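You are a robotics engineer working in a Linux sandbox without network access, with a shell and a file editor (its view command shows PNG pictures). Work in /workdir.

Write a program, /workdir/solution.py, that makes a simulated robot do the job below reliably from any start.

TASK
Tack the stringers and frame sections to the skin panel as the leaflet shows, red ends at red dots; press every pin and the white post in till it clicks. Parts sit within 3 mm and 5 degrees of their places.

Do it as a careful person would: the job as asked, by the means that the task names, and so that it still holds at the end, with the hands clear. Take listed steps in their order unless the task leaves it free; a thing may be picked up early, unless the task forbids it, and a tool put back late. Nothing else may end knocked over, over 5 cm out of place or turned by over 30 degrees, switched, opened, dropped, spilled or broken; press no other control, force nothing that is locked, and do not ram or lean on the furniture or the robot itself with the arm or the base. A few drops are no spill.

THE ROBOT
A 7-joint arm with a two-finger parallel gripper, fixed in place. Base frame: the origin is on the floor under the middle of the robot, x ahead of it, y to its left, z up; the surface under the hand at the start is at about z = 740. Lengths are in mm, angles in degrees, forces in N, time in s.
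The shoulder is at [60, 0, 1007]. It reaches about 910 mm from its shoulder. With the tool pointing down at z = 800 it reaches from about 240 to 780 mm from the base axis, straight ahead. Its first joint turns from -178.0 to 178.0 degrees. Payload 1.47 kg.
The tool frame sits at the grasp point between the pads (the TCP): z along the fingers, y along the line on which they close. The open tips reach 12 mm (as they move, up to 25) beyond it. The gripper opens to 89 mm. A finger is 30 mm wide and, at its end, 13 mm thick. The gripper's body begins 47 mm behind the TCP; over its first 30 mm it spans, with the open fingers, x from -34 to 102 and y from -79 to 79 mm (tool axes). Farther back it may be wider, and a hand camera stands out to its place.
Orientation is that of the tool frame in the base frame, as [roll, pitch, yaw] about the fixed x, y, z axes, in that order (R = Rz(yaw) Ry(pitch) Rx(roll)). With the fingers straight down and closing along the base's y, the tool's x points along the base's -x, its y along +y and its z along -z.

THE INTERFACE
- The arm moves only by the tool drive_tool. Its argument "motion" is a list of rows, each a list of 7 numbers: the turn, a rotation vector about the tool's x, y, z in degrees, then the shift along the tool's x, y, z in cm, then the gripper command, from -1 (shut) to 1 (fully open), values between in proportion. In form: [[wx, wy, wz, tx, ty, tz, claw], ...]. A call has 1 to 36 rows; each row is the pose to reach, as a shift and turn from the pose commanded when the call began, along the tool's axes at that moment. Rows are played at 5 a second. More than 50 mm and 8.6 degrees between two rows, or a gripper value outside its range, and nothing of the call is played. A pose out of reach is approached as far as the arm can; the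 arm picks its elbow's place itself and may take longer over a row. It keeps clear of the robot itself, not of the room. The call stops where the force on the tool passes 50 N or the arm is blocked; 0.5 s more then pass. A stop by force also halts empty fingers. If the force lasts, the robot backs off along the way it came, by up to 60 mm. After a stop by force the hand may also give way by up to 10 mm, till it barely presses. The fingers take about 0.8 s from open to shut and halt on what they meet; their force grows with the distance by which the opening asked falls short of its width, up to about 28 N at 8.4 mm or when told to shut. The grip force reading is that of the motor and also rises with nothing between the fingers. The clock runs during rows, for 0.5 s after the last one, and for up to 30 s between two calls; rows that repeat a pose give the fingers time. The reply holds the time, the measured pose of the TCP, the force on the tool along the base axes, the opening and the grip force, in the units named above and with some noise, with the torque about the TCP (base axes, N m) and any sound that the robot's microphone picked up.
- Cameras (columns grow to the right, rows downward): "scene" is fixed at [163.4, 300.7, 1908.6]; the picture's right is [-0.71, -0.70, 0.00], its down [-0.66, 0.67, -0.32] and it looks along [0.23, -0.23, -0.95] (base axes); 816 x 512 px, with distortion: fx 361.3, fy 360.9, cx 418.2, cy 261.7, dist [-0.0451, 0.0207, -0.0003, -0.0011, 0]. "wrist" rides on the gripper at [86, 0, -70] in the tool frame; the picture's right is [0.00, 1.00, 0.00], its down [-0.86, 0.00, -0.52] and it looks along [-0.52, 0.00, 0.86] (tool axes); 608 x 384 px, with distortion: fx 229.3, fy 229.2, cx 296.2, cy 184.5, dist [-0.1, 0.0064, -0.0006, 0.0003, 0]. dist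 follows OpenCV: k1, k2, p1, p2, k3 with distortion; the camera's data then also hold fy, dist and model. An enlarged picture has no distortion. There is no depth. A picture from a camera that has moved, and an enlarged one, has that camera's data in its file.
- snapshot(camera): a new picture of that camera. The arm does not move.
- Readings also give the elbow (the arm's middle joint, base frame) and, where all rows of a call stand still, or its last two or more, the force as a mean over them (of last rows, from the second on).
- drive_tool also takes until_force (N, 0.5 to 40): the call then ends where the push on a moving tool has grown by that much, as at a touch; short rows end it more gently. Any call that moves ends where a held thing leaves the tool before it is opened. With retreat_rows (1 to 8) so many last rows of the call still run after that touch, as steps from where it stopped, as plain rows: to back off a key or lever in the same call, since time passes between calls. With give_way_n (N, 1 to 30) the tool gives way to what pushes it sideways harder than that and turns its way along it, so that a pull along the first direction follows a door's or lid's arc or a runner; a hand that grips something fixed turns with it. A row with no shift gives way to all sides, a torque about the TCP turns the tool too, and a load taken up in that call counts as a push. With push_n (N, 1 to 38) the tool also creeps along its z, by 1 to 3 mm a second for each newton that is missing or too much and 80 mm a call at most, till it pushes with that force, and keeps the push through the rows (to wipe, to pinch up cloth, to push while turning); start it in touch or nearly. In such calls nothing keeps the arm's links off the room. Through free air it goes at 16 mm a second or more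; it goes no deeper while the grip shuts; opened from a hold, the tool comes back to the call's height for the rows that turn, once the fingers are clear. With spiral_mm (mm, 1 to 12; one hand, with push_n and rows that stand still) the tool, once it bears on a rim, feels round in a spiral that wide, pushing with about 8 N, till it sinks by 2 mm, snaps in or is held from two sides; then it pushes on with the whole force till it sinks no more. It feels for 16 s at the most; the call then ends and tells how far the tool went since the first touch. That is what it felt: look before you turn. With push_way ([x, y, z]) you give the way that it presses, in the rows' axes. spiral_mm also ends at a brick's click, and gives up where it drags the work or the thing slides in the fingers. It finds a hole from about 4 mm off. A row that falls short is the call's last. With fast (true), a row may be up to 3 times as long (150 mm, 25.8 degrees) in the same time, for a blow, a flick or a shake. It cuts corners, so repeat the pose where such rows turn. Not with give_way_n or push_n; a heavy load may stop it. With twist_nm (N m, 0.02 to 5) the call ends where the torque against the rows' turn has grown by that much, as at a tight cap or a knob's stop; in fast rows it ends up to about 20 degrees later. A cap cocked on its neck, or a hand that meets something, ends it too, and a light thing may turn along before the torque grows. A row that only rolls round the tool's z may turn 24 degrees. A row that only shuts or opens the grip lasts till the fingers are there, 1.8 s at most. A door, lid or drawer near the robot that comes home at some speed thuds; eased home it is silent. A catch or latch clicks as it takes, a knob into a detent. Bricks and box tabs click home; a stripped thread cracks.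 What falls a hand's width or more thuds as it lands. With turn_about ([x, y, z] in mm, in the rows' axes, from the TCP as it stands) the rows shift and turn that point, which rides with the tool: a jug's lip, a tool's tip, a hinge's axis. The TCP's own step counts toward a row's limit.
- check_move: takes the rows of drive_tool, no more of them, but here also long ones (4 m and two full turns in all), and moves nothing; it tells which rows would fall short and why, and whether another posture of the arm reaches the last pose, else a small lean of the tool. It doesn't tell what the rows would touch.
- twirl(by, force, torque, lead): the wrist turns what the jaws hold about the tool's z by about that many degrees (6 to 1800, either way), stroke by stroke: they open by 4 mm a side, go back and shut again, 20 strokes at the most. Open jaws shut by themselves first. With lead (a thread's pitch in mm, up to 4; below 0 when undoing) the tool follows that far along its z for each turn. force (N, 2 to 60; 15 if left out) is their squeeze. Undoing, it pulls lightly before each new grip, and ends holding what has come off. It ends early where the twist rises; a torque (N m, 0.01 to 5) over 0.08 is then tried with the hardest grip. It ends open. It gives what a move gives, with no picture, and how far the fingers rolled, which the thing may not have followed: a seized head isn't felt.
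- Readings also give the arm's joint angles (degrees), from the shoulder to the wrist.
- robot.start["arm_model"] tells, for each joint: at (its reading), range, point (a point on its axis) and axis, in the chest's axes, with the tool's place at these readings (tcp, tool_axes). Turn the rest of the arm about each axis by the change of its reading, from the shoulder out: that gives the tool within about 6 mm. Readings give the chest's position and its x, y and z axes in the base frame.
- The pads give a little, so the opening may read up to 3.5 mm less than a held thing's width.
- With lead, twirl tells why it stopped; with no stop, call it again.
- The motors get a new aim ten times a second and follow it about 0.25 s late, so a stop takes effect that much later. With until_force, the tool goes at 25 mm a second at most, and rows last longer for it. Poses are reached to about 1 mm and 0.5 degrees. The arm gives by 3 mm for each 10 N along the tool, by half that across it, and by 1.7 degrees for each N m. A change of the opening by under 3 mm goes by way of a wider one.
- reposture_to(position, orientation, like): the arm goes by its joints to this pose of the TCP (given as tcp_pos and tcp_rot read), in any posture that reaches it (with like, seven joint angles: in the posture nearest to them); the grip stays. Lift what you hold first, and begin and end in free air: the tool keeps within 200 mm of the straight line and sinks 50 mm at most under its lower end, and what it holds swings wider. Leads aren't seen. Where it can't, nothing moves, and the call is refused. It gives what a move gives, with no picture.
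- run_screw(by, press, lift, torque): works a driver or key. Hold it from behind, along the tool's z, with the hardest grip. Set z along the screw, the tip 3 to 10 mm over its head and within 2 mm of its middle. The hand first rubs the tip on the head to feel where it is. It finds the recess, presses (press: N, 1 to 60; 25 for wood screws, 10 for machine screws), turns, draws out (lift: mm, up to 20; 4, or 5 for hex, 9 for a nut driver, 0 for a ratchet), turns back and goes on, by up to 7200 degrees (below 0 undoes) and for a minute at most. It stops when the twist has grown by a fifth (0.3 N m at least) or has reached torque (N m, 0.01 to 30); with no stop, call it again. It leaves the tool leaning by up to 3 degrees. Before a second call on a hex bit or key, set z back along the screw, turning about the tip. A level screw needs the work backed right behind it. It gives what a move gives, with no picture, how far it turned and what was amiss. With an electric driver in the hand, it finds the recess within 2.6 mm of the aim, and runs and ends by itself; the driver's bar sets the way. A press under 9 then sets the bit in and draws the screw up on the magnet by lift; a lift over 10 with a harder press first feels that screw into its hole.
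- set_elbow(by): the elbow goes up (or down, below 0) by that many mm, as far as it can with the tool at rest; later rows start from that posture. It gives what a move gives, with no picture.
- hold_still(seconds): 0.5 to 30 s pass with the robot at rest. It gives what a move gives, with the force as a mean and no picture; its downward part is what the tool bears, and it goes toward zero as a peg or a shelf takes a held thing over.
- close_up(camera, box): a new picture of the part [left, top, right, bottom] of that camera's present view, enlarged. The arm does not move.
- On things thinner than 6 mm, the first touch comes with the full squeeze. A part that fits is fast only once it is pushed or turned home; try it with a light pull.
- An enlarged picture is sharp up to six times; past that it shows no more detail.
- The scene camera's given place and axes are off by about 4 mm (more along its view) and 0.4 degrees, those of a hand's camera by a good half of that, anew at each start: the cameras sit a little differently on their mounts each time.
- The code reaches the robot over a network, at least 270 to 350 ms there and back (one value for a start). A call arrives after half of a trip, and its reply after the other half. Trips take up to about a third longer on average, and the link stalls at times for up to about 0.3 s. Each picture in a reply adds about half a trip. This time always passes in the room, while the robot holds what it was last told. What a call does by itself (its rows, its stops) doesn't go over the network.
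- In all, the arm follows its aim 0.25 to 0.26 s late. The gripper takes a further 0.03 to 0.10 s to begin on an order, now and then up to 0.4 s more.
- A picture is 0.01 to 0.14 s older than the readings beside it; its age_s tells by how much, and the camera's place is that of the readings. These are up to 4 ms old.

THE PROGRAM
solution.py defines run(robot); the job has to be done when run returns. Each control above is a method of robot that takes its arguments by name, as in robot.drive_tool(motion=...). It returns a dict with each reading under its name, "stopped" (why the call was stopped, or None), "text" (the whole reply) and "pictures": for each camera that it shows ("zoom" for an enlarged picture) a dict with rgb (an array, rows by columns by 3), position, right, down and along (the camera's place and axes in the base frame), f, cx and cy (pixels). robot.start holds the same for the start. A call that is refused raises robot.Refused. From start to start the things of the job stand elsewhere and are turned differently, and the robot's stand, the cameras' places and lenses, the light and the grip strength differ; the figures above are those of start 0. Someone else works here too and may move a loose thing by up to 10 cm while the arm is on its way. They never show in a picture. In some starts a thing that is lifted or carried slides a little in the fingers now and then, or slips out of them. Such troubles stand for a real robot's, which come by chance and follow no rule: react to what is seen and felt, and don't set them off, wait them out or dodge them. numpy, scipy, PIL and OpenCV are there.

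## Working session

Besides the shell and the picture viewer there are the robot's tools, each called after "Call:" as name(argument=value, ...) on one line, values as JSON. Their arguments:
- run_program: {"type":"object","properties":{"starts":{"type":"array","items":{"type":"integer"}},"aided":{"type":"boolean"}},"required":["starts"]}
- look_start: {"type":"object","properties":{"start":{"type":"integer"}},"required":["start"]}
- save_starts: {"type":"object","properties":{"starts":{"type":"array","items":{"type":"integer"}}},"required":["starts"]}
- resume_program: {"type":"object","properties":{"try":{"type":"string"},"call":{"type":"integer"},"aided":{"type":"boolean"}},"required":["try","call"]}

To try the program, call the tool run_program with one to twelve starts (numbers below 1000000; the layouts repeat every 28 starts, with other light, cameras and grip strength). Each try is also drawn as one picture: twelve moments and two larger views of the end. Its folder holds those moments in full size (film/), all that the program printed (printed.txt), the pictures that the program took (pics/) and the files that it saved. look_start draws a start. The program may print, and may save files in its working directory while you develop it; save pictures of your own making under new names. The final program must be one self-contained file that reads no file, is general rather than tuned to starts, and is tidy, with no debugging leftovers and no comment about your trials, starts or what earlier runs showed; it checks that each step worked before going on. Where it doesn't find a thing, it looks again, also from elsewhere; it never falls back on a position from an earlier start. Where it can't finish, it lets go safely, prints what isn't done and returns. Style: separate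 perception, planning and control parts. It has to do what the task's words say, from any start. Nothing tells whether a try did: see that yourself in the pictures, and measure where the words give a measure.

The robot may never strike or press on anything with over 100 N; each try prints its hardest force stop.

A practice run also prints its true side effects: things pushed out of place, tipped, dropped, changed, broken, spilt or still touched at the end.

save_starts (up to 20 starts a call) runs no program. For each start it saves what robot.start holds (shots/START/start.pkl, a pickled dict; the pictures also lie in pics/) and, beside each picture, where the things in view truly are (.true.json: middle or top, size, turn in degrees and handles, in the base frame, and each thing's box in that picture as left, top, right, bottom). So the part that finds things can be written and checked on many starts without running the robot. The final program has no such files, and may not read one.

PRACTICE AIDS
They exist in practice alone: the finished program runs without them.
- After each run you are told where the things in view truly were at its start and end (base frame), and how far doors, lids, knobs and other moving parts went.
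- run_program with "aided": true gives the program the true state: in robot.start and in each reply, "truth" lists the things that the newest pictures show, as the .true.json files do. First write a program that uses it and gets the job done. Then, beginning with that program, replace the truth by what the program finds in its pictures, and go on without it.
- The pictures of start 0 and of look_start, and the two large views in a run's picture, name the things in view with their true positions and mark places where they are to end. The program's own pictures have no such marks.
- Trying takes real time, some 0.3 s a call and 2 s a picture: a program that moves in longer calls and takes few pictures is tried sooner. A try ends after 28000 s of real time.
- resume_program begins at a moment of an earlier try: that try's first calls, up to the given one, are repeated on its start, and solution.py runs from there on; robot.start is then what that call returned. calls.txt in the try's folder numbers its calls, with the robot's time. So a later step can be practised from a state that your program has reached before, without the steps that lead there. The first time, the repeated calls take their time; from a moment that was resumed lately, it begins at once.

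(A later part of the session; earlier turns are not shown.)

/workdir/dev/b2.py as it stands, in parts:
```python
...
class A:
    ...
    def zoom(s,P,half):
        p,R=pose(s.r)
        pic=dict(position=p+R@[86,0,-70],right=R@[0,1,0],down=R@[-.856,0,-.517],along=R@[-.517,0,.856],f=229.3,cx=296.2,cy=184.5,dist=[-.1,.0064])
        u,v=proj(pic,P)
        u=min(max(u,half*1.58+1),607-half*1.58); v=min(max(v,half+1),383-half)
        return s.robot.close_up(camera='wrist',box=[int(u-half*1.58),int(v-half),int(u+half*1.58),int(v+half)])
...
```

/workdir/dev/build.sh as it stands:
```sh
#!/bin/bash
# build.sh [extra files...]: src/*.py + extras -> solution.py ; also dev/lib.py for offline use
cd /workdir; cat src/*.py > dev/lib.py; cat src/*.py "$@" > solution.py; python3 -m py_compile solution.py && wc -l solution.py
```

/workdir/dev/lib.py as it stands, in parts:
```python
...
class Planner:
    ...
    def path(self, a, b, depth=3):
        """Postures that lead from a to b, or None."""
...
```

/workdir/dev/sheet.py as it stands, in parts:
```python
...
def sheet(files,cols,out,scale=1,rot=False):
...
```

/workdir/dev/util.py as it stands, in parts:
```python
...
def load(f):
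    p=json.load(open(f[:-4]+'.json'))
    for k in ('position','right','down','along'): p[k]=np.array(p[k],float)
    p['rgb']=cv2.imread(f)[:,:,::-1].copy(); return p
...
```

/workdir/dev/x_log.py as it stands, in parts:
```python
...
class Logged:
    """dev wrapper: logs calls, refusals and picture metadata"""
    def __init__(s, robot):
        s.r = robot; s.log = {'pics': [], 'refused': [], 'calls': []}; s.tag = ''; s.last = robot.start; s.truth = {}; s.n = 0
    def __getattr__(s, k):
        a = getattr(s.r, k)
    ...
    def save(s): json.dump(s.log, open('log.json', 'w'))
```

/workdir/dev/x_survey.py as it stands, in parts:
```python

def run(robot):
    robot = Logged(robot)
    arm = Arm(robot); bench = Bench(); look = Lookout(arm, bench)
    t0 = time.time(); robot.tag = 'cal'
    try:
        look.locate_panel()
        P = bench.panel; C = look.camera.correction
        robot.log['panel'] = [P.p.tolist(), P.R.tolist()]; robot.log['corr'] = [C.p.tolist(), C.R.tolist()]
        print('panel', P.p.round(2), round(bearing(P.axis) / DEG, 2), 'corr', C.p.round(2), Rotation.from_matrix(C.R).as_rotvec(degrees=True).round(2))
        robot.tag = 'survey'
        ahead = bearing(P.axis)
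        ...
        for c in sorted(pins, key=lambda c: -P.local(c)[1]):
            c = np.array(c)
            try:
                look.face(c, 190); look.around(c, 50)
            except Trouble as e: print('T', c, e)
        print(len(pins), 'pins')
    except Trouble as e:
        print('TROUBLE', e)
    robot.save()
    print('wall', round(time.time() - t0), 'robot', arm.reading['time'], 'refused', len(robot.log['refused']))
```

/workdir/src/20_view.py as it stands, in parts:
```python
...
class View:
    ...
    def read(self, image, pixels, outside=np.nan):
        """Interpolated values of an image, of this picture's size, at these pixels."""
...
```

Call:
run_program(starts=[0,1,2,3,4,5,6,7,8,9,10,11], aided=true)

```text
start 0: the program crashed; ended at 3 s after 2 calls; force stops 0; side effects: none; picture: runs/015_start0/film.png
truly, at the start (base frame, mm): stringer middle [451.0, 167.0, 751.0], turned 0.0 degrees; frame section middle [476.0, -309.0, 760.0], turned -90.0 degrees; stringer middle [449.0, 230.0, 751.0], turned 1.0 degrees; frame section middle [476.0, -381.0, 760.0], turned -90.0 degrees; gold tack pin middle [277.0, 263.0, 746.0], turned 118.0 degrees; gold tack pin middle [353.0, 345.0, 746.0], turned 118.0 degrees; gold tack pin middle [303.0, 376.0, 746.0], turned 17.0 degrees; gold tack pin middle [393.0, 411.0, 746.0], turned 22.0 degrees; gold tack pin middle [574.0, 378.0, 746.0], turned -160.0 degrees; gold tack pin middle [262.0, 351.0, 746.0], turned -132.0 degrees; black tack pin middle [375.0, -495.0, 746.0], turned 63.0 degrees; black tack pin middle [281.0, -264.0, 746.0], turned -137.0 degrees; black tack pin middle [692.0, -465.0, 746.0], turned 128.0 degrees; black tack pin middle [666.0, -324.0,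 746.0], turned 35.0 degrees; black tack pin middle [666.0, -530.0, 746.0], turned 47.0 degrees; black tack pin middle [408.0, -593.0, 746.0], turned 164.0 degrees
truly, at the end (base frame, mm): stringer middle [451.0, 167.0, 751.0], turned 0.0 degrees; frame section middle [476.0, -309.0, 760.0], turned -90.0 degrees; stringer middle [449.0, 230.0, 751.0], turned 1.0 degrees; frame section middle [476.0, -381.0, 760.0], turned -90.0 degrees; gold tack pin middle [277.0, 263.0, 746.0], turned 118.0 degrees; gold tack pin middle [353.0, 345.0, 746.0], turned 118.0 degrees; gold tack pin middle [303.0, 376.0, 746.0], turned 17.0 degrees; gold tack pin middle [393.0, 411.0, 746.0], turned 22.0 degrees; gold tack pin middle [574.0, 378.0, 746.0], turned -160.0 degrees; gold tack pin middle [262.0, 351.0, 746.0], turned -132.0 degrees; black tack pin middle [375.0, -495.0, 746.0], turned 63.0 degrees; black tack pin middle [281.0, -264.0, 746.0], turned -137.0 degrees; black tack pin middle [692.0, -465.0, 746.0], turned 128.0 degrees; black tack pin middle [666.0, -324.0, 746.0], turned 35.0 degrees; black tack pin middle [666.0, -530.0, 746.0], turned 47.0 degrees; black tack pin middle [408.0, -593.0, 746.0], turned 164.0 degrees
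Traceback (most recent call last):
  File "solution.py", line 981, in run
    look.locate_panel()
    ~~~~~~~~~~~~~~~~~^^
  File "solution.py", line 923, in locate_panel
    view = self.around(guess, 420)
  File "solution.py", line 912, in around
    return self.camera.shoot(target + radius * heading(np.arange(8) * np.pi / 4))
           ~~~~~~~~~~~~~~~~~^^^^^^^^^^^^^^^^^^^^^^^^^^^^^^^^^^^^^^^^^^^^^^^^^^^^^
  File "solution.py", line 883, in shoot
    reply = self.arm.robot.close_up(camera="wrist", box=corners.tolist())
  File "solution.py", line 970, in call
    s.log['pics'].append(dict(n=s.n, tag=s.tag, truth=r.get('truth'), pos=r['tcp_pos'], rot=r['tcp_rot'], gap=r['finger_gap']))
                                                                          ~^^^^^^^^^^^
KeyError: 'tcp_pos'

start 1: the program crashed; ended at 2 s after 2 calls; force stops 0; side effects: none; picture: runs/015_start1/film.png
truly, at the start (base frame, mm): stringer middle [486.0, 273.0, 751.0], turned 0.0 degrees; frame section middle [511.0, -203.0, 760.0], turned -90.0 degrees; stringer middle [486.0, 338.0, 751.0], turned 0.0 degrees; frame section middle [511.0, -275.0, 760.0], turned -90.0 degrees; gold tack pin middle [603.0, 447.0, 746.0], turned -161.0 degrees; gold tack pin middle [302.0, 229.0, 746.0], turned -29.0 degrees; gold tack pin middle [451.0, 513.0, 746.0], turned -52.0 degrees; gold tack pin middle [567.0, 515.0, 746.0], turned -81.0 degrees; gold tack pin middle [386.0, 445.0, 746.0], turned 94.0 degrees; gold tack pin middle [746.0, 377.0, 746.0], turned -67.0 degrees; black tack pin middle [567.0, -424.0, 746.0], turned 84.0 degrees; black tack pin middle [725.0, -393.0, 746.0], turned 39.0 degrees; black tack pin middle [365.0, -260.0, 746.0], turned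 88.0 degrees; black tack pin middle [435.0, -445.0, 746.0], turned 62.0 degrees; black tack pin middle [729.0, -313.0, 746.0], turned 88.0 degrees; black tack pin middle [648.0, -160.0, 746.0], turned -154.0 degrees
truly, at the end (base frame, mm): stringer middle [486.0, 273.0, 751.0], turned 0.0 degrees; frame section middle [511.0, -203.0, 760.0], turned -90.0 degrees; stringer middle [486.0, 338.0, 751.0], turned 0.0 degrees; frame section middle [511.0, -275.0, 760.0], turned -90.0 degrees; gold tack pin middle [603.0, 447.0, 746.0], turned -161.0 degrees; gold tack pin middle [302.0, 229.0, 746.0], turned -29.0 degrees; gold tack pin middle [451.0, 513.0, 746.0], turned -52.0 degrees; gold tack pin middle [567.0, 515.0, 746.0], turned -81.0 degrees; gold tack pin middle [386.0, 445.0, 746.0], turned 94.0 degrees; gold tack pin middle [746.0, 377.0, 746.0], turned -67.0 degrees; black tack pin middle [567.0, -424.0, 746.0], turned 84.0 degrees; black tack pin middle [725.0, -393.0, 746.0], turned 39.0 degrees; black tack pin middle [365.0, -260.0, 746.0], turned 88.0 degrees; black tack pin middle [435.0, -445.0, 746.0], turned 62.0 degrees; black tack pin middle [729.0, -313.0, 746.0], turned 88.0 degrees; black tack pin middle [648.0, -160.0, 746.0], turned -154.0 degrees
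Traceback (most recent call last):
  File "solution.py", line 981, in run
    look.locate_panel()
    ~~~~~~~~~~~~~~~~~^^
  File "solution.py", line 923, in locate_panel
    view = self.around(guess, 420)
  File "solution.py", line 912, in around
    return self.camera.shoot(target + radius * heading(np.arange(8) * np.pi / 4))
           ~~~~~~~~~~~~~~~~~^^^^^^^^^^^^^^^^^^^^^^^^^^^^^^^^^^^^^^^^^^^^^^^^^^^^^
  File "solution.py", line 883, in shoot
    reply = self.arm.robot.close_up(camera="wrist", box=corners.tolist())
  File "solution.py", line 970, in call
    s.log['pics'].append(dict(n=s.n, tag=s.tag, truth=r.get('truth'), pos=r['tcp_pos'], rot=r['tcp_rot'], gap=r['finger_gap']))
                                                                          ~^^^^^^^^^^^
KeyError: 'tcp_pos'

start 2: the program crashed; ended at 3 s after 2 calls; force stops 0; side effects: none; picture: runs/015_start2/film.png
truly, at the start (base frame, mm): stringer middle [592.0, 167.0, 751.0], turned 0.0 degrees; frame section middle [617.0, -309.0, 760.0], turned -90.0 degrees; stringer middle [592.0, 232.0, 751.0], turned 0.0 degrees; frame section middle [617.0, -381.0, 760.0], turned -90.0 degrees; gold tack pin middle [810.0, 330.0, 746.0], turned 8.0 degrees; gold tack pin middle [410.0, 294.0, 746.0], turned 83.0 degrees; gold tack pin middle [434.0, 385.0, 746.0], turned -163.0 degrees; gold tack pin middle [403.0, 100.0, 746.0], turned 167.0 degrees; gold tack pin middle [533.0, 393.0, 746.0], turned -92.0 degrees; gold tack pin middle [736.0, 108.0, 746.0], turned 82.0 degrees; black tack pin middle [724.0, -543.0, 746.0], turned 123.0 degrees; black tack pin middle [420.0, -398.0, 746.0], turned -1.0 degrees; black tack pin middle [504.0, -356.0, 746.0], turned 83.0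 degrees; black tack pin middle [401.0, -313.0, 746.0], turned 170.0 degrees; black tack pin middle [498.0, -289.0, 746.0], turned -87.0 degrees; black tack pin middle [528.0, -503.0, 746.0], turned 20.0 degrees
truly, at the end (base frame, mm): stringer middle [592.0, 167.0, 751.0], turned 0.0 degrees; frame section middle [617.0, -309.0, 760.0], turned -90.0 degrees; stringer middle [592.0, 232.0, 751.0], turned 0.0 degrees; frame section middle [617.0, -381.0, 760.0], turned -90.0 degrees; gold tack pin middle [810.0, 330.0, 746.0], turned 8.0 degrees; gold tack pin middle [410.0, 294.0, 746.0], turned 83.0 degrees; gold tack pin middle [434.0, 385.0, 746.0], turned -163.0 degrees; gold tack pin middle [403.0, 100.0, 746.0], turned 167.0 degrees; gold tack pin middle [533.0, 393.0, 746.0], turned -92.0 degrees; gold tack pin middle [736.0, 108.0, 746.0], turned 82.0 degrees; black tack pin middle [724.0, -543.0, 746.0], turned 123.0 degrees; black tack pin middle [420.0, -398.0, 746.0], turned -1.0 degrees; black tack pin middle [504.0, -356.0, 746.0], turned 83.0 degrees; black tack pin middle [401.0, -313.0, 746.0], turned 170.0 degrees; black tack pin middle [498.0, -289.0, 746.0], turned -87.0 degrees; black tack pin middle [528.0, -503.0, 746.0], turned 20.0 degrees
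Traceback (most recent call last):
  File "solution.py", line 981, in run
    look.locate_panel()
    ~~~~~~~~~~~~~~~~~^^
  File "solution.py", line 923, in locate_panel
    view = self.around(guess, 420)
  File "solution.py", line 912, in around
    return self.camera.shoot(target + radius * heading(np.arange(8) * np.pi / 4))
           ~~~~~~~~~~~~~~~~~^^^^^^^^^^^^^^^^^^^^^^^^^^^^^^^^^^^^^^^^^^^^^^^^^^^^^
  File "solution.py", line 883, in shoot
    reply = self.arm.robot.close_up(camera="wrist", box=corners.tolist())
  File "solution.py", line 970, in call
    s.log['pics'].append(dict(n=s.n, tag=s.tag, truth=r.get('truth'), pos=r['tcp_pos'], rot=r['tcp_rot'], gap=r['finger_gap']))
                                                                          ~^^^^^^^^^^^
KeyError: 'tcp_pos'

start 3: the program crashed; ended at 4 s after 2 calls; force stops 0; side effects: none; picture: runs/015_start3/film.png
truly, at the start (base frame, mm): stringer middle [451.0, 308.0, 751.0], turned 0.0 degrees; frame section middle [476.0, -167.0, 760.0], turned -90.0 degrees; stringer middle [451.0, 373.0, 751.0], turned 0.0 degrees; frame section middle [476.0, -239.0, 760.0], turned -90.0 degrees; gold tack pin middle [670.0, 337.0, 746.0], turned -104.0 degrees; gold tack pin middle [329.0, 549.0, 746.0], turned -29.0 degrees; gold tack pin middle [663.0, 432.0, 746.0], turned 17.0 degrees; gold tack pin middle [270.0, 432.0, 746.0], turned -169.0 degrees; gold tack pin middle [503.0, 556.0, 746.0], turned 87.0 degrees; gold tack pin middle [619.0, 456.0, 746.0], turned -41.0 degrees; black tack pin middle [295.0, -137.0, 746.0], turned 163.0 degrees; black tack pin middle [383.0, -412.0, 746.0], turned 149.0 degrees; black tack pin middle [262.0, -218.0, 746.0], turned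 -68.0 degrees; black tack pin middle [305.0, -281.0, 746.0], turned 148.0 degrees; black tack pin middle [317.0, -389.0, 746.0], turned 85.0 degrees; black tack pin middle [677.0, -320.0, 746.0], turned -39.0 degrees
truly, at the end (base frame, mm): stringer middle [451.0, 308.0, 751.0], turned 0.0 degrees; frame section middle [476.0, -167.0, 760.0], turned -90.0 degrees; stringer middle [451.0, 373.0, 751.0], turned 0.0 degrees; frame section middle [476.0, -239.0, 760.0], turned -90.0 degrees; gold tack pin middle [670.0, 337.0, 746.0], turned -104.0 degrees; gold tack pin middle [329.0, 549.0, 746.0], turned -29.0 degrees; gold tack pin middle [663.0, 432.0, 746.0], turned 17.0 degrees; gold tack pin middle [270.0, 432.0, 746.0], turned -169.0 degrees; gold tack pin middle [503.0, 556.0, 746.0], turned 87.0 degrees; gold tack pin middle [619.0, 456.0, 746.0], turned -41.0 degrees; black tack pin middle [295.0, -137.0, 746.0], turned 163.0 degrees; black tack pin middle [383.0, -412.0, 746.0], turned 149.0 degrees; black tack pin middle [262.0, -218.0, 746.0], turned -68.0 degrees; black tack pin middle [305.0, -281.0, 746.0], turned 148.0 degrees; black tack pin middle [317.0, -389.0, 746.0], turned 85.0 degrees; black tack pin middle [677.0, -320.0, 746.0], turned -39.0 degrees
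Traceback (most recent call last):
  File "solution.py", line 981, in run
    look.locate_panel()
    ~~~~~~~~~~~~~~~~~^^
  File "solution.py", line 923, in locate_panel
    view = self.around(guess, 420)
  File "solution.py", line 912, in around
    return self.camera.shoot(target + radius * heading(np.arange(8) * np.pi / 4))
           ~~~~~~~~~~~~~~~~~^^^^^^^^^^^^^^^^^^^^^^^^^^^^^^^^^^^^^^^^^^^^^^^^^^^^^
  File "solution.py", line 883, in shoot
    reply = self.arm.robot.close_up(camera="wrist", box=corners.tolist())
  File "solution.py", line 970, in call
    s.log['pics'].append(dict(n=s.n, tag=s.tag, truth=r.get('truth'), pos=r['tcp_pos'], rot=r['tcp_rot'], gap=r['finger_gap']))
                                                                          ~^^^^^^^^^^^
KeyError: 'tcp_pos'

start 4: the program crashed; ended at 3 s after 2 calls; force stops 0; side effects: none; picture: runs/015_start4/film.png
truly, at the start (base frame, mm): stringer middle [451.0, 167.0, 751.0], turned 0.0 degrees; frame section middle [476.0, -309.0, 760.0], turned -90.0 degrees; stringer middle [451.0, 232.0, 751.0], turned 0.0 degrees; frame section middle [476.0, -381.0, 760.0], turned -90.0 degrees; gold tack pin middle [310.0, 410.0, 746.0], turned 110.0 degrees; gold tack pin middle [535.0, 378.0, 746.0], turned -157.0 degrees; gold tack pin middle [289.0, 283.0, 746.0], turned 178.0 degrees; gold tack pin middle [281.0, 103.0, 746.0], turned 58.0 degrees; gold tack pin middle [655.0, 112.0, 746.0], turned -126.0 degrees; gold tack pin middle [371.0, 400.0, 746.0], turned 150.0 degrees; black tack pin middle [286.0, -269.0, 746.0], turned 22.0 degrees; black tack pin middle [671.0, -376.0, 746.0], turned -5.0 degrees; black tack pin middle [298.0, -441.0, 746.0], turned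 -136.0 degrees; black tack pin middle [564.0, -504.0, 746.0], turned 6.0 degrees; black tack pin middle [291.0, -566.0, 746.0], turned 33.0 degrees; black tack pin middle [592.0, -545.0, 746.0], turned -127.0 degrees
truly, at the end (base frame, mm): stringer middle [451.0, 167.0, 751.0], turned 0.0 degrees; frame section middle [476.0, -309.0, 760.0], turned -90.0 degrees; stringer middle [451.0, 232.0, 751.0], turned 0.0 degrees; frame section middle [476.0, -381.0, 760.0], turned -90.0 degrees; gold tack pin middle [310.0, 410.0, 746.0], turned 110.0 degrees; gold tack pin middle [535.0, 378.0, 746.0], turned -157.0 degrees; gold tack pin middle [289.0, 283.0, 746.0], turned 178.0 degrees; gold tack pin middle [281.0, 103.0, 746.0], turned 58.0 degrees; gold tack pin middle [655.0, 112.0, 746.0], turned -126.0 degrees; gold tack pin middle [371.0, 400.0, 746.0], turned 150.0 degrees; black tack pin middle [286.0, -269.0, 746.0], turned 22.0 degrees; black tack pin middle [671.0, -376.0, 746.0], turned -5.0 degrees; black tack pin middle [298.0, -441.0, 746.0], turned -136.0 degrees; black tack pin middle [564.0, -504.0, 746.0], turned 6.0 degrees; black tack pin middle [291.0, -566.0, 746.0], turned 33.0 degrees; black tack pin middle [592.0, -545.0, 746.0], turned -127.0 degrees
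Traceback (most recent call last):
  File "solution.py", line 981, in run
    look.locate_panel()
    ~~~~~~~~~~~~~~~~~^^
  File "solution.py", line 923, in locate_panel
    view = self.around(guess, 420)
  File "solution.py", line 912, in around
    return self.camera.shoot(target + radius * heading(np.arange(8) * np.pi / 4))
           ~~~~~~~~~~~~~~~~~^^^^^^^^^^^^^^^^^^^^^^^^^^^^^^^^^^^^^^^^^^^^^^^^^^^^^
  File "solution.py", line 883, in shoot
    reply = self.arm.robot.close_up(camera="wrist", box=corners.tolist())
  File "solution.py", line 970, in call
    s.log['pics'].append(dict(n=s.n, tag=s.tag, truth=r.get('truth'), pos=r['tcp_pos'], rot=r['tcp_rot'], gap=r['finger_gap']))
                                                                          ~^^^^^^^^^^^
KeyError: 'tcp_pos'

start 5: the program crashed; ended at 6 s after 2 calls; force stops 0; side effects: none; picture: runs/015_start5/film.png
truly, at the start (base frame, mm): stringer middle [486.0, 343.0, 751.0], turned 0.0 degrees; frame section middle [511.0, -132.0, 760.0], turned -90.0 degrees; stringer middle [486.0, 408.0, 751.0], turned 0.0 degrees; frame section middle [511.0, -204.0, 760.0], turned -90.0 degrees; gold tack pin middle [338.0, 531.0, 746.0], turned -130.0 degrees; gold tack pin middle [300.0, 199.0, 746.0], turned -28.0 degrees; gold tack pin middle [307.0, 424.0, 746.0], turned -33.0 degrees; gold tack pin middle [389.0, 608.0, 746.0], turned -79.0 degrees; gold tack pin middle [569.0, 535.0, 746.0], turned 134.0 degrees; gold tack pin middle [446.0, 600.0, 746.0], turned 121.0 degrees; black tack pin middle [464.0, -357.0, 746.0], turned -52.0 degrees; black tack pin middle [288.0, -46.0, 746.0], turned -173.0 degrees; black tack pin middle [572.0, -327.0, 746.0], turned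 48.0 degrees; black tack pin middle [706.0, -303.0, 746.0], turned 145.0 degrees; black tack pin middle [651.0, -168.0, 746.0], turned 94.0 degrees; black tack pin middle [695.0, -231.0, 746.0], turned -99.0 degrees
truly, at the end (base frame, mm): stringer middle [486.0, 343.0, 751.0], turned 0.0 degrees; frame section middle [511.0, -132.0, 760.0], turned -90.0 degrees; stringer middle [486.0, 408.0, 751.0], turned 0.0 degrees; frame section middle [511.0, -204.0, 760.0], turned -90.0 degrees; gold tack pin middle [338.0, 531.0, 746.0], turned -130.0 degrees; gold tack pin middle [300.0, 199.0, 746.0], turned -28.0 degrees; gold tack pin middle [307.0, 424.0, 746.0], turned -33.0 degrees; gold tack pin middle [389.0, 608.0, 746.0], turned -79.0 degrees; gold tack pin middle [569.0, 535.0, 746.0], turned 134.0 degrees; gold tack pin middle [446.0, 600.0, 746.0], turned 121.0 degrees; black tack pin middle [464.0, -357.0, 746.0], turned -52.0 degrees; black tack pin middle [288.0, -46.0, 746.0], turned -173.0 degrees; black tack pin middle [572.0, -327.0, 746.0], turned 48.0 degrees; black tack pin middle [706.0, -303.0, 746.0], turned 145.0 degrees; black tack pin middle [651.0, -168.0, 746.0], turned 94.0 degrees; black tack pin middle [695.0, -231.0, 746.0], turned -99.0 degrees
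Traceback (most recent call last):
  File "solution.py", line 981, in run
    look.locate_panel()
    ~~~~~~~~~~~~~~~~~^^
  File "solution.py", line 923, in locate_panel
    view = self.around(guess, 420)
  File "solution.py", line 912, in around
    return self.camera.shoot(target + radius * heading(np.arange(8) * np.pi / 4))
           ~~~~~~~~~~~~~~~~~^^^^^^^^^^^^^^^^^^^^^^^^^^^^^^^^^^^^^^^^^^^^^^^^^^^^^
  File "solution.py", line 883, in shoot
    reply = self.arm.robot.close_up(camera="wrist", box=corners.tolist())
  File "solution.py", line 970, in call
    s.log['pics'].append(dict(n=s.n, tag=s.tag, truth=r.get('truth'), pos=r['tcp_pos'], rot=r['tcp_rot'], gap=r['finger_gap']))
                                                                          ~^^^^^^^^^^^
KeyError: 'tcp_pos'

start 6: the program crashed; ended at 2 s after 2 calls; force stops 0; side effects: none; picture: runs/015_start6/film.png
truly, at the start (base frame, mm): stringer middle [251.0, 487.0, 751.0], turned 45.0 degrees; frame section middle [605.0, 168.0, 760.0], turned -45.0 degrees; stringer middle [205.0, 533.0, 751.0], turned 45.0 degrees; frame section middle [656.0, 117.0, 760.0], turned -45.0 degrees; gold tack pin middle [46.0, 537.0, 746.0], turned 172.0 degrees; gold tack pin middle [195.0, 772.0, 746.0], turned 180.0 degrees; gold tack pin middle [278.0, 749.0, 746.0], turned -143.0 degrees; gold tack pin middle [156.0, 597.0, 768.0], turned -45.0 degrees; gold tack pin middle [15.0, 620.0, 746.0], turned 58.0 degrees; black tack pin middle [427.0, 86.0, 746.0], turned -140.0 degrees; black tack pin middle [913.0, 161.0, 746.0], turned -108.0 degrees; black tack pin middle [657.0, -106.0, 746.0], turned -156.0 degrees; black tack pin middle [324.0, 146.0, 746.0], turned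 -101.0 degrees; black tack pin middle [728.0, -68.0, 746.0], turned 80.0 degrees; black tack pin middle [710.0, 299.0, 746.0], turned -88.0 degrees; white cable post middle [444.0, 22.0, 749.0], turned 69.0 degrees
truly, at the end (base frame, mm): stringer middle [251.0, 487.0, 751.0], turned 45.0 degrees; frame section middle [605.0, 168.0, 760.0], turned -45.0 degrees; stringer middle [205.0, 533.0, 751.0], turned 45.0 degrees; frame section middle [656.0, 117.0, 760.0], turned -45.0 degrees; gold tack pin middle [46.0, 537.0, 746.0], turned 172.0 degrees; gold tack pin middle [195.0, 772.0, 746.0], turned 180.0 degrees; gold tack pin middle [278.0, 749.0, 746.0], turned -143.0 degrees; gold tack pin middle [156.0, 597.0, 768.0], turned -45.0 degrees; gold tack pin middle [15.0, 620.0, 746.0], turned 58.0 degrees; gold tack pin middle [190.0, 335.0, 746.0], turned -146.0 degrees; black tack pin middle [427.0, 86.0, 746.0], turned -140.0 degrees; black tack pin middle [913.0, 161.0, 746.0], turned -108.0 degrees; black tack pin middle [657.0, -106.0, 746.0], turned -156.0 degrees; black tack pin middle [324.0, 146.0, 746.0], turned -101.0 degrees; black tack pin middle [728.0, -68.0, 746.0], turned 80.0 degrees; black tack pin middle [710.0, 299.0, 746.0], turned -88.0 degrees
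Traceback (most recent call last):
  File "solution.py", line 981, in run
    look.locate_panel()
    ~~~~~~~~~~~~~~~~~^^
  File "solution.py", line 923, in locate_panel
    view = self.around(guess, 420)
  File "solution.py", line 912, in around
    return self.camera.shoot(target + radius * heading(np.arange(8) * np.pi / 4))
           ~~~~~~~~~~~~~~~~~^^^^^^^^^^^^^^^^^^^^^^^^^^^^^^^^^^^^^^^^^^^^^^^^^^^^^
  File "solution.py", line 883, in shoot
    reply = self.arm.robot.close_up(camera="wrist", box=corners.tolist())
  File "solution.py", line 970, in call
    s.log['pics'].append(dict(n=s.n, tag=s.tag, truth=r.get('truth'), pos=r['tcp_pos'], rot=r['tcp_rot'], gap=r['finger_gap']))
                                                                          ~^^^^^^^^^^^
KeyError: 'tcp_pos'

start 7: the program crashed; ended at 3 s after 2 calls; force stops 0; side effects: none; picture: runs/015_start7/film.png
truly, at the start (base frame, mm): stringer middle [486.0, 273.0, 751.0], turned 0.0 degrees; frame section middle [511.0, -203.0, 760.0], turned -90.0 degrees; stringer middle [474.0, 342.0, 751.0], turned 0.0 degrees; frame section middle [511.0, -275.0, 760.0], turned -90.0 degrees; gold tack pin middle [328.0, 155.0, 756.0], turned -63.0 degrees; gold tack pin middle [366.0, 515.0, 746.0], turned -88.0 degrees; gold tack pin middle [721.0, 354.0, 746.0], turned -79.0 degrees; gold tack pin middle [308.0, 482.0, 746.0], turned -127.0 degrees; gold tack pin middle [663.0, 414.0, 746.0], turned 47.0 degrees; gold tack pin middle [546.0, 557.0, 746.0], turned -103.0 degrees; black tack pin middle [485.0, -444.0, 746.0], turned 19.0 degrees; black tack pin middle [651.0, -130.0, 746.0], turned 163.0 degrees; black tack pin middle [316.0, -211.0, 746.0], turned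 156.0 degrees; black tack pin middle [461.0, -480.0, 746.0], turned 147.0 degrees; black tack pin middle [673.0, -155.0, 746.0], turned -159.0 degrees; black tack pin middle [295.0, -336.0, 746.0], turned -47.0 degrees
truly, at the end (base frame, mm): stringer middle [486.0, 273.0, 751.0], turned 0.0 degrees; frame section middle [511.0, -203.0, 760.0], turned -90.0 degrees; stringer middle [474.0, 342.0, 751.0], turned 0.0 degrees; frame section middle [511.0, -275.0, 760.0], turned -90.0 degrees; gold tack pin middle [328.0, 155.0, 756.0], turned -63.0 degrees; gold tack pin middle [366.0, 515.0, 746.0], turned -88.0 degrees; gold tack pin middle [721.0, 354.0, 746.0], turned -79.0 degrees; gold tack pin middle [308.0, 482.0, 746.0], turned -127.0 degrees; gold tack pin middle [663.0, 414.0, 746.0], turned 47.0 degrees; gold tack pin middle [546.0, 557.0, 746.0], turned -103.0 degrees; black tack pin middle [485.0, -444.0, 746.0], turned 19.0 degrees; black tack pin middle [651.0, -130.0, 746.0], turned 163.0 degrees; black tack pin middle [316.0, -211.0, 746.0], turned 156.0 degrees; black tack pin middle [461.0, -480.0, 746.0], turned 147.0 degrees; black tack pin middle [673.0, -155.0, 746.0], turned -159.0 degrees; white cable post middle [394.0, -426.0, 749.0], turned -19.0 degrees
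Traceback (most recent call last):
  File "solution.py", line 981, in run
    look.locate_panel()
    ~~~~~~~~~~~~~~~~~^^
  File "solution.py", line 923, in locate_panel
    view = self.around(guess, 420)
  File "solution.py", line 912, in around
    return self.camera.shoot(target + radius * heading(np.arange(8) * np.pi / 4))
           ~~~~~~~~~~~~~~~~~^^^^^^^^^^^^^^^^^^^^^^^^^^^^^^^^^^^^^^^^^^^^^^^^^^^^^
  File "solution.py", line 883, in shoot
    reply = self.arm.robot.close_up(camera="wrist", box=corners.tolist())
  File "solution.py", line 970, in call
    s.log['pics'].append(dict(n=s.n, tag=s.tag, truth=r.get('truth'), pos=r['tcp_pos'], rot=r['tcp_rot'], gap=r['finger_gap']))
                                                                          ~^^^^^^^^^^^
KeyError: 'tcp_pos'

start 8: the program crashed; ended at 4 s after 2 calls; force stops 0; side effects: none; picture: runs/015_start8/film.png
truly, at the start (base frame, mm): stringer middle [486.0, 131.0, 751.0], turned 0.0 degrees; frame section middle [511.0, -344.0, 760.0], turned -90.0 degrees; stringer middle [486.0, 196.0, 751.0], turned 0.0 degrees; frame section middle [511.0, -416.0, 760.0], turned -90.0 degrees; gold tack pin middle [315.0, 289.0, 746.0], turned 140.0 degrees; gold tack pin middle [290.0, 247.0, 746.0], turned 28.0 degrees; gold tack pin middle [401.0, 329.0, 746.0], turned -49.0 degrees; gold tack pin middle [632.0, 274.0, 746.0], turned -64.0 degrees; gold tack pin middle [367.0, 358.0, 746.0], turned -90.0 degrees; gold tack pin middle [332.0, 341.0, 746.0], turned 52.0 degrees; black tack pin middle [682.0, -504.0, 746.0], turned -19.0 degrees; black tack pin middle [733.0, -411.0, 746.0], turned 149.0 degrees; black tack pin middle [306.0, -511.0, 746.0], turned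 130.0 degrees; black tack pin middle [379.0, -607.0, 746.0], turned 162.0 degrees; black tack pin middle [345.0, -460.0, 746.0], turned -110.0 degrees; black tack pin middle [487.0, -591.0, 746.0], turned 94.0 degrees
truly, at the end (base frame, mm): stringer middle [486.0, 131.0, 751.0], turned 0.0 degrees; frame section middle [511.0, -344.0, 760.0], turned -90.0 degrees; stringer middle [486.0, 196.0, 751.0], turned 0.0 degrees; frame section middle [511.0, -416.0, 760.0], turned -90.0 degrees; gold tack pin middle [315.0, 289.0, 746.0], turned 140.0 degrees; gold tack pin middle [290.0, 247.0, 746.0], turned 28.0 degrees; gold tack pin middle [401.0, 329.0, 746.0], turned -49.0 degrees; gold tack pin middle [632.0, 274.0, 746.0], turned -64.0 degrees; gold tack pin middle [367.0, 358.0, 746.0], turned -90.0 degrees; gold tack pin middle [332.0, 341.0, 746.0], turned 52.0 degrees; black tack pin middle [682.0, -504.0, 746.0], turned -19.0 degrees; black tack pin middle [733.0, -411.0, 746.0], turned 149.0 degrees; black tack pin middle [306.0, -511.0, 746.0], turned 130.0 degrees; black tack pin middle [379.0, -607.0, 746.0], turned 162.0 degrees; black tack pin middle [345.0, -460.0, 746.0], turned -110.0 degrees; black tack pin middle [487.0, -591.0, 746.0], turned 94.0 degrees
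Traceback (most recent call last):
  File "solution.py", line 981, in run
    look.locate_panel()
    ~~~~~~~~~~~~~~~~~^^
  File "solution.py", line 923, in locate_panel
    view = self.around(guess, 420)
  File "solution.py", line 912, in around
    return self.camera.shoot(target + radius * heading(np.arange(8) * np.pi / 4))
           ~~~~~~~~~~~~~~~~~^^^^^^^^^^^^^^^^^^^^^^^^^^^^^^^^^^^^^^^^^^^^^^^^^^^^^
  File "solution.py", line 883, in shoot
    reply = self.arm.robot.close_up(camera="wrist", box=corners.tolist())
  File "solution.py", line 970, in call
    s.log['pics'].append(dict(n=s.n, tag=s.tag, truth=r.get('truth'), pos=r['tcp_pos'], rot=r['tcp_rot'], gap=r['finger_gap']))
                                                                          ~^^^^^^^^^^^
KeyError: 'tcp_pos'

start 9: the program crashed; ended at 4 s after 2 calls; force stops 0; side effects: none; picture: runs/015_start9/film.png
truly, at the start (base frame, mm): stringer middle [463.0, 93.0, 751.0], turned 0.0 degrees; frame section middle [476.0, -380.0, 760.0], turned -90.0 degrees; stringer middle [451.0, 161.0, 751.0], turned 0.0 degrees; frame section middle [476.0, -452.0, 760.0], turned -90.0 degrees; gold tack pin middle [351.0, 334.0, 746.0], turned 85.0 degrees; gold tack pin middle [429.0, 369.0, 746.0], turned -64.0 degrees; gold tack pin middle [705.0, 327.0, 746.0], turned -143.0 degrees; gold tack pin middle [674.0, 284.0, 746.0], turned -120.0 degrees; gold tack pin middle [287.0, 43.0, 746.0], turned -7.0 degrees; gold tack pin middle [694.0, 253.0, 746.0], turned -15.0 degrees; black tack pin middle [656.0, -430.0, 746.0], turned 149.0 degrees; black tack pin middle [280.0, -542.0, 746.0], turned 147.0 degrees; black tack pin middle [283.0, -463.0, 746.0], turned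 82.0 degrees; black tack pin middle [627.0, -330.0, 746.0], turned -71.0 degrees; black tack pin middle [578.0, -560.0, 746.0], turned -100.0 degrees; black tack pin middle [397.0, -595.0, 746.0], turned -49.0 degrees
truly, at the end (base frame, mm): stringer middle [463.0, 93.0, 751.0], turned 0.0 degrees; frame section middle [476.0, -380.0, 760.0], turned -90.0 degrees; stringer middle [451.0, 161.0, 751.0], turned 0.0 degrees; frame section middle [476.0, -452.0, 760.0], turned -90.0 degrees; gold tack pin middle [351.0, 334.0, 746.0], turned 85.0 degrees; gold tack pin middle [429.0, 369.0, 746.0], turned -64.0 degrees; gold tack pin middle [705.0, 327.0, 746.0], turned -143.0 degrees; gold tack pin middle [674.0, 284.0, 746.0], turned -120.0 degrees; gold tack pin middle [287.0, 43.0, 746.0], turned -7.0 degrees; gold tack pin middle [694.0, 253.0, 746.0], turned -15.0 degrees; black tack pin middle [656.0, -430.0, 746.0], turned 149.0 degrees; black tack pin middle [280.0, -542.0, 746.0], turned 147.0 degrees; black tack pin middle [283.0, -463.0, 746.0], turned 82.0 degrees; black tack pin middle [627.0, -330.0, 746.0], turned -71.0 degrees; black tack pin middle [578.0, -560.0, 746.0], turned -100.0 degrees; black tack pin middle [397.0, -595.0, 746.0], turned -49.0 degrees
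Traceback (most recent call last):
  File "solution.py", line 981, in run
    look.locate_panel()
    ~~~~~~~~~~~~~~~~~^^
  File "solution.py", line 923, in locate_panel
    view = self.around(guess, 420)
  File "solution.py", line 912, in around
    return self.camera.shoot(target + radius * heading(np.arange(8) * np.pi / 4))
           ~~~~~~~~~~~~~~~~~^^^^^^^^^^^^^^^^^^^^^^^^^^^^^^^^^^^^^^^^^^^^^^^^^^^^^
  File "solution.py", line 883, in shoot
    reply = self.arm.robot.close_up(camera="wrist", box=corners.tolist())
  File "solution.py", line 970, in call
    s.log['pics'].append(dict(n=s.n, tag=s.tag, truth=r.get('truth'), pos=r['tcp_pos'], rot=r['tcp_rot'], gap=r['finger_gap']))
                                                                          ~^^^^^^^^^^^
KeyError: 'tcp_pos'

start 10: the program crashed; ended at 4 s after 2 calls; force stops 0; side effects: none; picture: runs/015_start10/film.png
truly, at the start (base frame, mm): stringer middle [251.0, 487.0, 751.0], turned 45.0 degrees; frame section middle [605.0, 168.0, 760.0], turned -45.0 degrees; stringer middle [205.0, 533.0, 751.0], turned 45.0 degrees; frame section middle [656.0, 117.0, 760.0], turned -45.0 degrees; gold tack pin middle [-53.0, 559.0, 746.0], turned -97.0 degrees; gold tack pin middle [316.0, 704.0, 746.0], turned 110.0 degrees; gold tack pin middle [46.0, 615.0, 746.0], turned -43.0 degrees; gold tack pin middle [54.0, 450.0, 746.0], turned -37.0 degrees; gold tack pin middle [306.0, 764.0, 746.0], turned -129.0 degrees; gold tack pin middle [174.0, 773.0, 746.0], turned 59.0 degrees; black tack pin middle [670.0, -106.0, 746.0], turned -105.0 degrees; black tack pin middle [474.0, 36.0, 746.0], turned 115.0 degrees; black tack pin middle [742.0, 248.0, 746.0], turned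 -99.0 degrees; black tack pin middle [469.0, -11.0, 746.0], turned 17.0 degrees; black tack pin middle [810.0, 299.0, 746.0], turned -145.0 degrees; black tack pin middle [654.0, 298.0, 746.0], turned -147.0 degrees
truly, at the end (base frame, mm): stringer middle [251.0, 487.0, 751.0], turned 45.0 degrees; frame section middle [605.0, 168.0, 760.0], turned -45.0 degrees; stringer middle [205.0, 533.0, 751.0], turned 45.0 degrees; frame section middle [656.0, 117.0, 760.0], turned -45.0 degrees; gold tack pin middle [-53.0, 559.0, 746.0], turned -97.0 degrees; gold tack pin middle [316.0, 704.0, 746.0], turned 110.0 degrees; gold tack pin middle [46.0, 615.0, 746.0], turned -43.0 degrees; gold tack pin middle [54.0, 450.0, 746.0], turned -37.0 degrees; gold tack pin middle [306.0, 764.0, 746.0], turned -129.0 degrees; gold tack pin middle [174.0, 773.0, 746.0], turned 59.0 degrees; black tack pin middle [474.0, 36.0, 746.0], turned 115.0 degrees; black tack pin middle [742.0, 248.0, 746.0], turned -99.0 degrees; black tack pin middle [469.0, -11.0, 746.0], turned 17.0 degrees; black tack pin middle [810.0, 299.0, 746.0], turned -145.0 degrees; black tack pin middle [654.0, 298.0, 746.0], turned -147.0 degrees; white cable post middle [467.0, 84.0, 749.0], turned 134.0 degrees
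Traceback (most recent call last):
  File "solution.py", line 981, in run
    look.locate_panel()
    ~~~~~~~~~~~~~~~~~^^
  File "solution.py", line 923, in locate_panel
    view = self.around(guess, 420)
  File "solution.py", line 912, in around
    return self.camera.shoot(target + radius * heading(np.arange(8) * np.pi / 4))
           ~~~~~~~~~~~~~~~~~^^^^^^^^^^^^^^^^^^^^^^^^^^^^^^^^^^^^^^^^^^^^^^^^^^^^^
  File "solution.py", line 883, in shoot
    reply = self.arm.robot.close_up(camera="wrist", box=corners.tolist())
  File "solution.py", line 970, in call
    s.log['pics'].append(dict(n=s.n, tag=s.tag, truth=r.get('truth'), pos=r['tcp_pos'], rot=r['tcp_rot'], gap=r['finger_gap']))
                                                                          ~^^^^^^^^^^^
KeyError: 'tcp_pos'

start 11: the program crashed; ended at 4 s after 2 calls; force stops 0; side effects: none; picture: runs/015_start11/film.png
truly, at the start (base frame, mm): stringer middle [486.0, 273.0, 751.0], turned 0.0 degrees; frame section middle [511.0, -203.0, 760.0], turned -90.0 degrees; stringer middle [486.0, 338.0, 751.0], turned 0.0 degrees; frame section middle [511.0, -275.0, 760.0], turned -90.0 degrees; gold tack pin middle [285.0, 278.0, 746.0], turned 137.0 degrees; gold tack pin middle [314.0, 437.0, 746.0], turned -68.0 degrees; gold tack pin middle [302.0, 207.0, 746.0], turned 1.0 degrees; gold tack pin middle [428.0, 491.0, 746.0], turned 132.0 degrees; gold tack pin middle [328.0, 388.0, 746.0], turned 64.0 degrees; gold tack pin middle [726.0, 384.0, 746.0], turned 92.0 degrees; black tack pin middle [368.0, -452.0, 746.0], turned -7.0 degrees; black tack pin middle [700.0, -211.0, 746.0], turned 152.0 degrees; black tack pin middle [325.0, -299.0, 746.0], turned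 58.0 degrees; black tack pin middle [333.0, -402.0, 746.0], turned 88.0 degrees; black tack pin middle [733.0, -253.0, 746.0], turned -90.0 degrees; black tack pin middle [541.0, -440.0, 746.0], turned 110.0 degrees
truly, at the end (base frame, mm): stringer middle [486.0, 273.0, 751.0], turned 0.0 degrees; frame section middle [511.0, -203.0, 760.0], turned -90.0 degrees; stringer middle [486.0, 338.0, 751.0], turned 0.0 degrees; frame section middle [511.0, -275.0, 760.0], turned -90.0 degrees; gold tack pin middle [285.0, 278.0, 746.0], turned 137.0 degrees; gold tack pin middle [314.0, 437.0, 746.0], turned -68.0 degrees; gold tack pin middle [302.0, 207.0, 746.0], turned 1.0 degrees; gold tack pin middle [428.0, 491.0, 746.0], turned 132.0 degrees; gold tack pin middle [328.0, 388.0, 746.0], turned 64.0 degrees; gold tack pin middle [726.0, 384.0, 746.0], turned 92.0 degrees; black tack pin middle [368.0, -452.0, 746.0], turned -7.0 degrees; black tack pin middle [700.0, -211.0, 746.0], turned 152.0 degrees; black tack pin middle [325.0, -299.0, 746.0], turned 58.0 degrees; black tack pin middle [733.0, -253.0, 746.0], turned -90.0 degrees; black tack pin middle [541.0, -440.0, 746.0], turned 110.0 degrees; white cable post middle [332.0, -179.0, 749.0], turned 62.0 degrees
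Traceback (most recent call last):
  File "solution.py", line 981, in run
    look.locate_panel()
    ~~~~~~~~~~~~~~~~~^^
  File "solution.py", line 923, in locate_panel
    view = self.around(guess, 420)
  File "solution.py", line 912, in around
    return self.camera.shoot(target + radius * heading(np.arange(8) * np.pi / 4))
           ~~~~~~~~~~~~~~~~~^^^^^^^^^^^^^^^^^^^^^^^^^^^^^^^^^^^^^^^^^^^^^^^^^^^^^
  File "solution.py", line 883, in shoot
    reply = self.arm.robot.close_up(camera="wrist", box=corners.tolist())
  File "solution.py", line 970, in call
    s.log['pics'].append(dict(n=s.n, tag=s.tag, truth=r.get('truth'), pos=r['tcp_pos'], rot=r['tcp_rot'], gap=r['finger_gap']))
                                                                          ~^^^^^^^^^^^
KeyError: 'tcp_pos'
```

```bash
cd /workdir && rm -rf runs/015_* runs/014_* && python3 - <<'EOF'
p='dev/x_log.py'; s=open(p).read()
s=s.replace("            s.last = r\n","            if 'tcp_pos' in r: s.last = r\n")
s=s.replace("pos=r['tcp_pos'], rot=r['tcp_rot'], gap=r['finger_gap']","pos=s.last['tcp_pos'], rot=s.last['tcp_rot'], gap=s.last['finger_gap']")
s+='''
import traceback
def guarded(f):
    def run(robot):
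        robot = Logged(robot); t0 = time.time(); c0 = time.process_time()
        try: f(robot)
        except Exception as e:
            open('error.txt', 'w').write(traceback.format_exc()); print('EXC', repr(e), traceback.extract_tb(e.__traceback__)[-1].lineno)
        robot.save()
        print('wall', round(time.time() - t0), 'cpu', round(time.process_time() - c0), 'refused', len(robot.log['refused']))
    return run
'''
open(p,'w').write(s)
p='dev/x_survey.py'; s=open(p).read()
s=s.replace("def run(robot):\n    robot = Logged(robot)\n","@guarded\ndef run(robot):\n")
s=s[:s.index("    robot.save()")]
open(p,'w').write(s)
EOF
dev/build.sh dev/x_log.py dev/x_survey.py
```

```text
1015 solution.py
```

Call:
run_program(starts=[7], aided=true)

```text
start 7: the program ran to its end; ended at 61 s after 46 calls; force stops 0; side effects: none; picture: runs/016_start7/film.png
truly, at the start (base frame, mm): stringer middle [486.0, 273.0, 751.0], turned 0.0 degrees; frame section middle [511.0, -203.0, 760.0], turned -90.0 degrees; stringer middle [474.0, 342.0, 751.0], turned 0.0 degrees; frame section middle [511.0, -275.0, 760.0], turned -90.0 degrees; gold tack pin middle [328.0, 155.0, 756.0], turned -63.0 degrees; gold tack pin middle [366.0, 515.0, 746.0], turned -88.0 degrees; gold tack pin middle [721.0, 354.0, 746.0], turned -79.0 degrees; gold tack pin middle [308.0, 482.0, 746.0], turned -127.0 degrees; gold tack pin middle [663.0, 414.0, 746.0], turned 47.0 degrees; gold tack pin middle [546.0, 557.0, 746.0], turned -103.0 degrees; black tack pin middle [485.0, -444.0, 746.0], turned 19.0 degrees; black tack pin middle [651.0, -130.0, 746.0], turned 163.0 degrees; black tack pin middle [316.0, -211.0, 746.0], turned 156.0 degrees; black tack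 pin middle [461.0, -480.0, 746.0], turned 147.0 degrees; black tack pin middle [673.0, -155.0, 746.0], turned -159.0 degrees; black tack pin middle [295.0, -336.0, 746.0], turned -47.0 degrees
truly, at the end (base frame, mm): stringer middle [486.0, 273.0, 751.0], turned 0.0 degrees; frame section middle [511.0, -203.0, 760.0], turned -90.0 degrees; stringer middle [474.0, 342.0, 751.0], turned 0.0 degrees; frame section middle [511.0, -275.0, 760.0], turned -90.0 degrees; gold tack pin middle [328.0, 155.0, 756.0], turned -63.0 degrees; gold tack pin middle [366.0, 515.0, 746.0], turned -88.0 degrees; gold tack pin middle [721.0, 354.0, 746.0], turned -79.0 degrees; gold tack pin middle [308.0, 482.0, 746.0], turned -127.0 degrees; gold tack pin middle [663.0, 414.0, 746.0], turned 47.0 degrees; gold tack pin middle [546.0, 557.0, 746.0], turned -103.0 degrees; black tack pin middle [485.0, -444.0, 746.0], turned 19.0 degrees; black tack pin middle [651.0, -130.0, 746.0], turned 163.0 degrees; black tack pin middle [316.0, -211.0, 746.0], turned 156.0 degrees; black tack pin middle [461.0, -480.0, 746.0], turned 147.0 degrees; black tack pin middle [673.0, -155.0, 746.0], turned -159.0 degrees; black tack pin middle [295.0, -336.0, 746.0], turned -47.0 degrees
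panel [475.39  32.43 762.55] 0.12 corr [ 2.55  0.15 -4.83] [0.16 0.03 0.01]
12 pins
wall 91 cpu 3 refused 0
```

```bash
cd /workdir && python3 - <<'EOF'
import json
L=json.load(open('/workdir/runs/016_start7/log.json'))
print([ (p['tag'],len(p['truth'])) for p in L['pics']])
import sys,glob; sys.path.insert(0,'dev')
from sheet import sheet
fs=sorted(glob.glob('runs/016_start7/pics/*zoom.png'))
sheet(fs[1:13],3,'pics/sheet.png',1)
sheet(fs[13:],4,'pics/sheet2.png',.7)
EOF
```

```text
[('cal', 16), ('cal', 16), ('cal', 16), ('cal', 16), ('cal', 16), ('survey', 16), ('survey', 16), ('survey', 16), ('survey', 16), ('survey', 16), ('survey', 16), ('survey', 16), ('survey', 16), ('close', 16), ('close', 16), ('close', 16), ('close', 16), ('close', 16), ('close', 16), ('close', 16), ('close', 16), ('close', 16), ('close', 16), ('close', 16), ('close', 16)]
```

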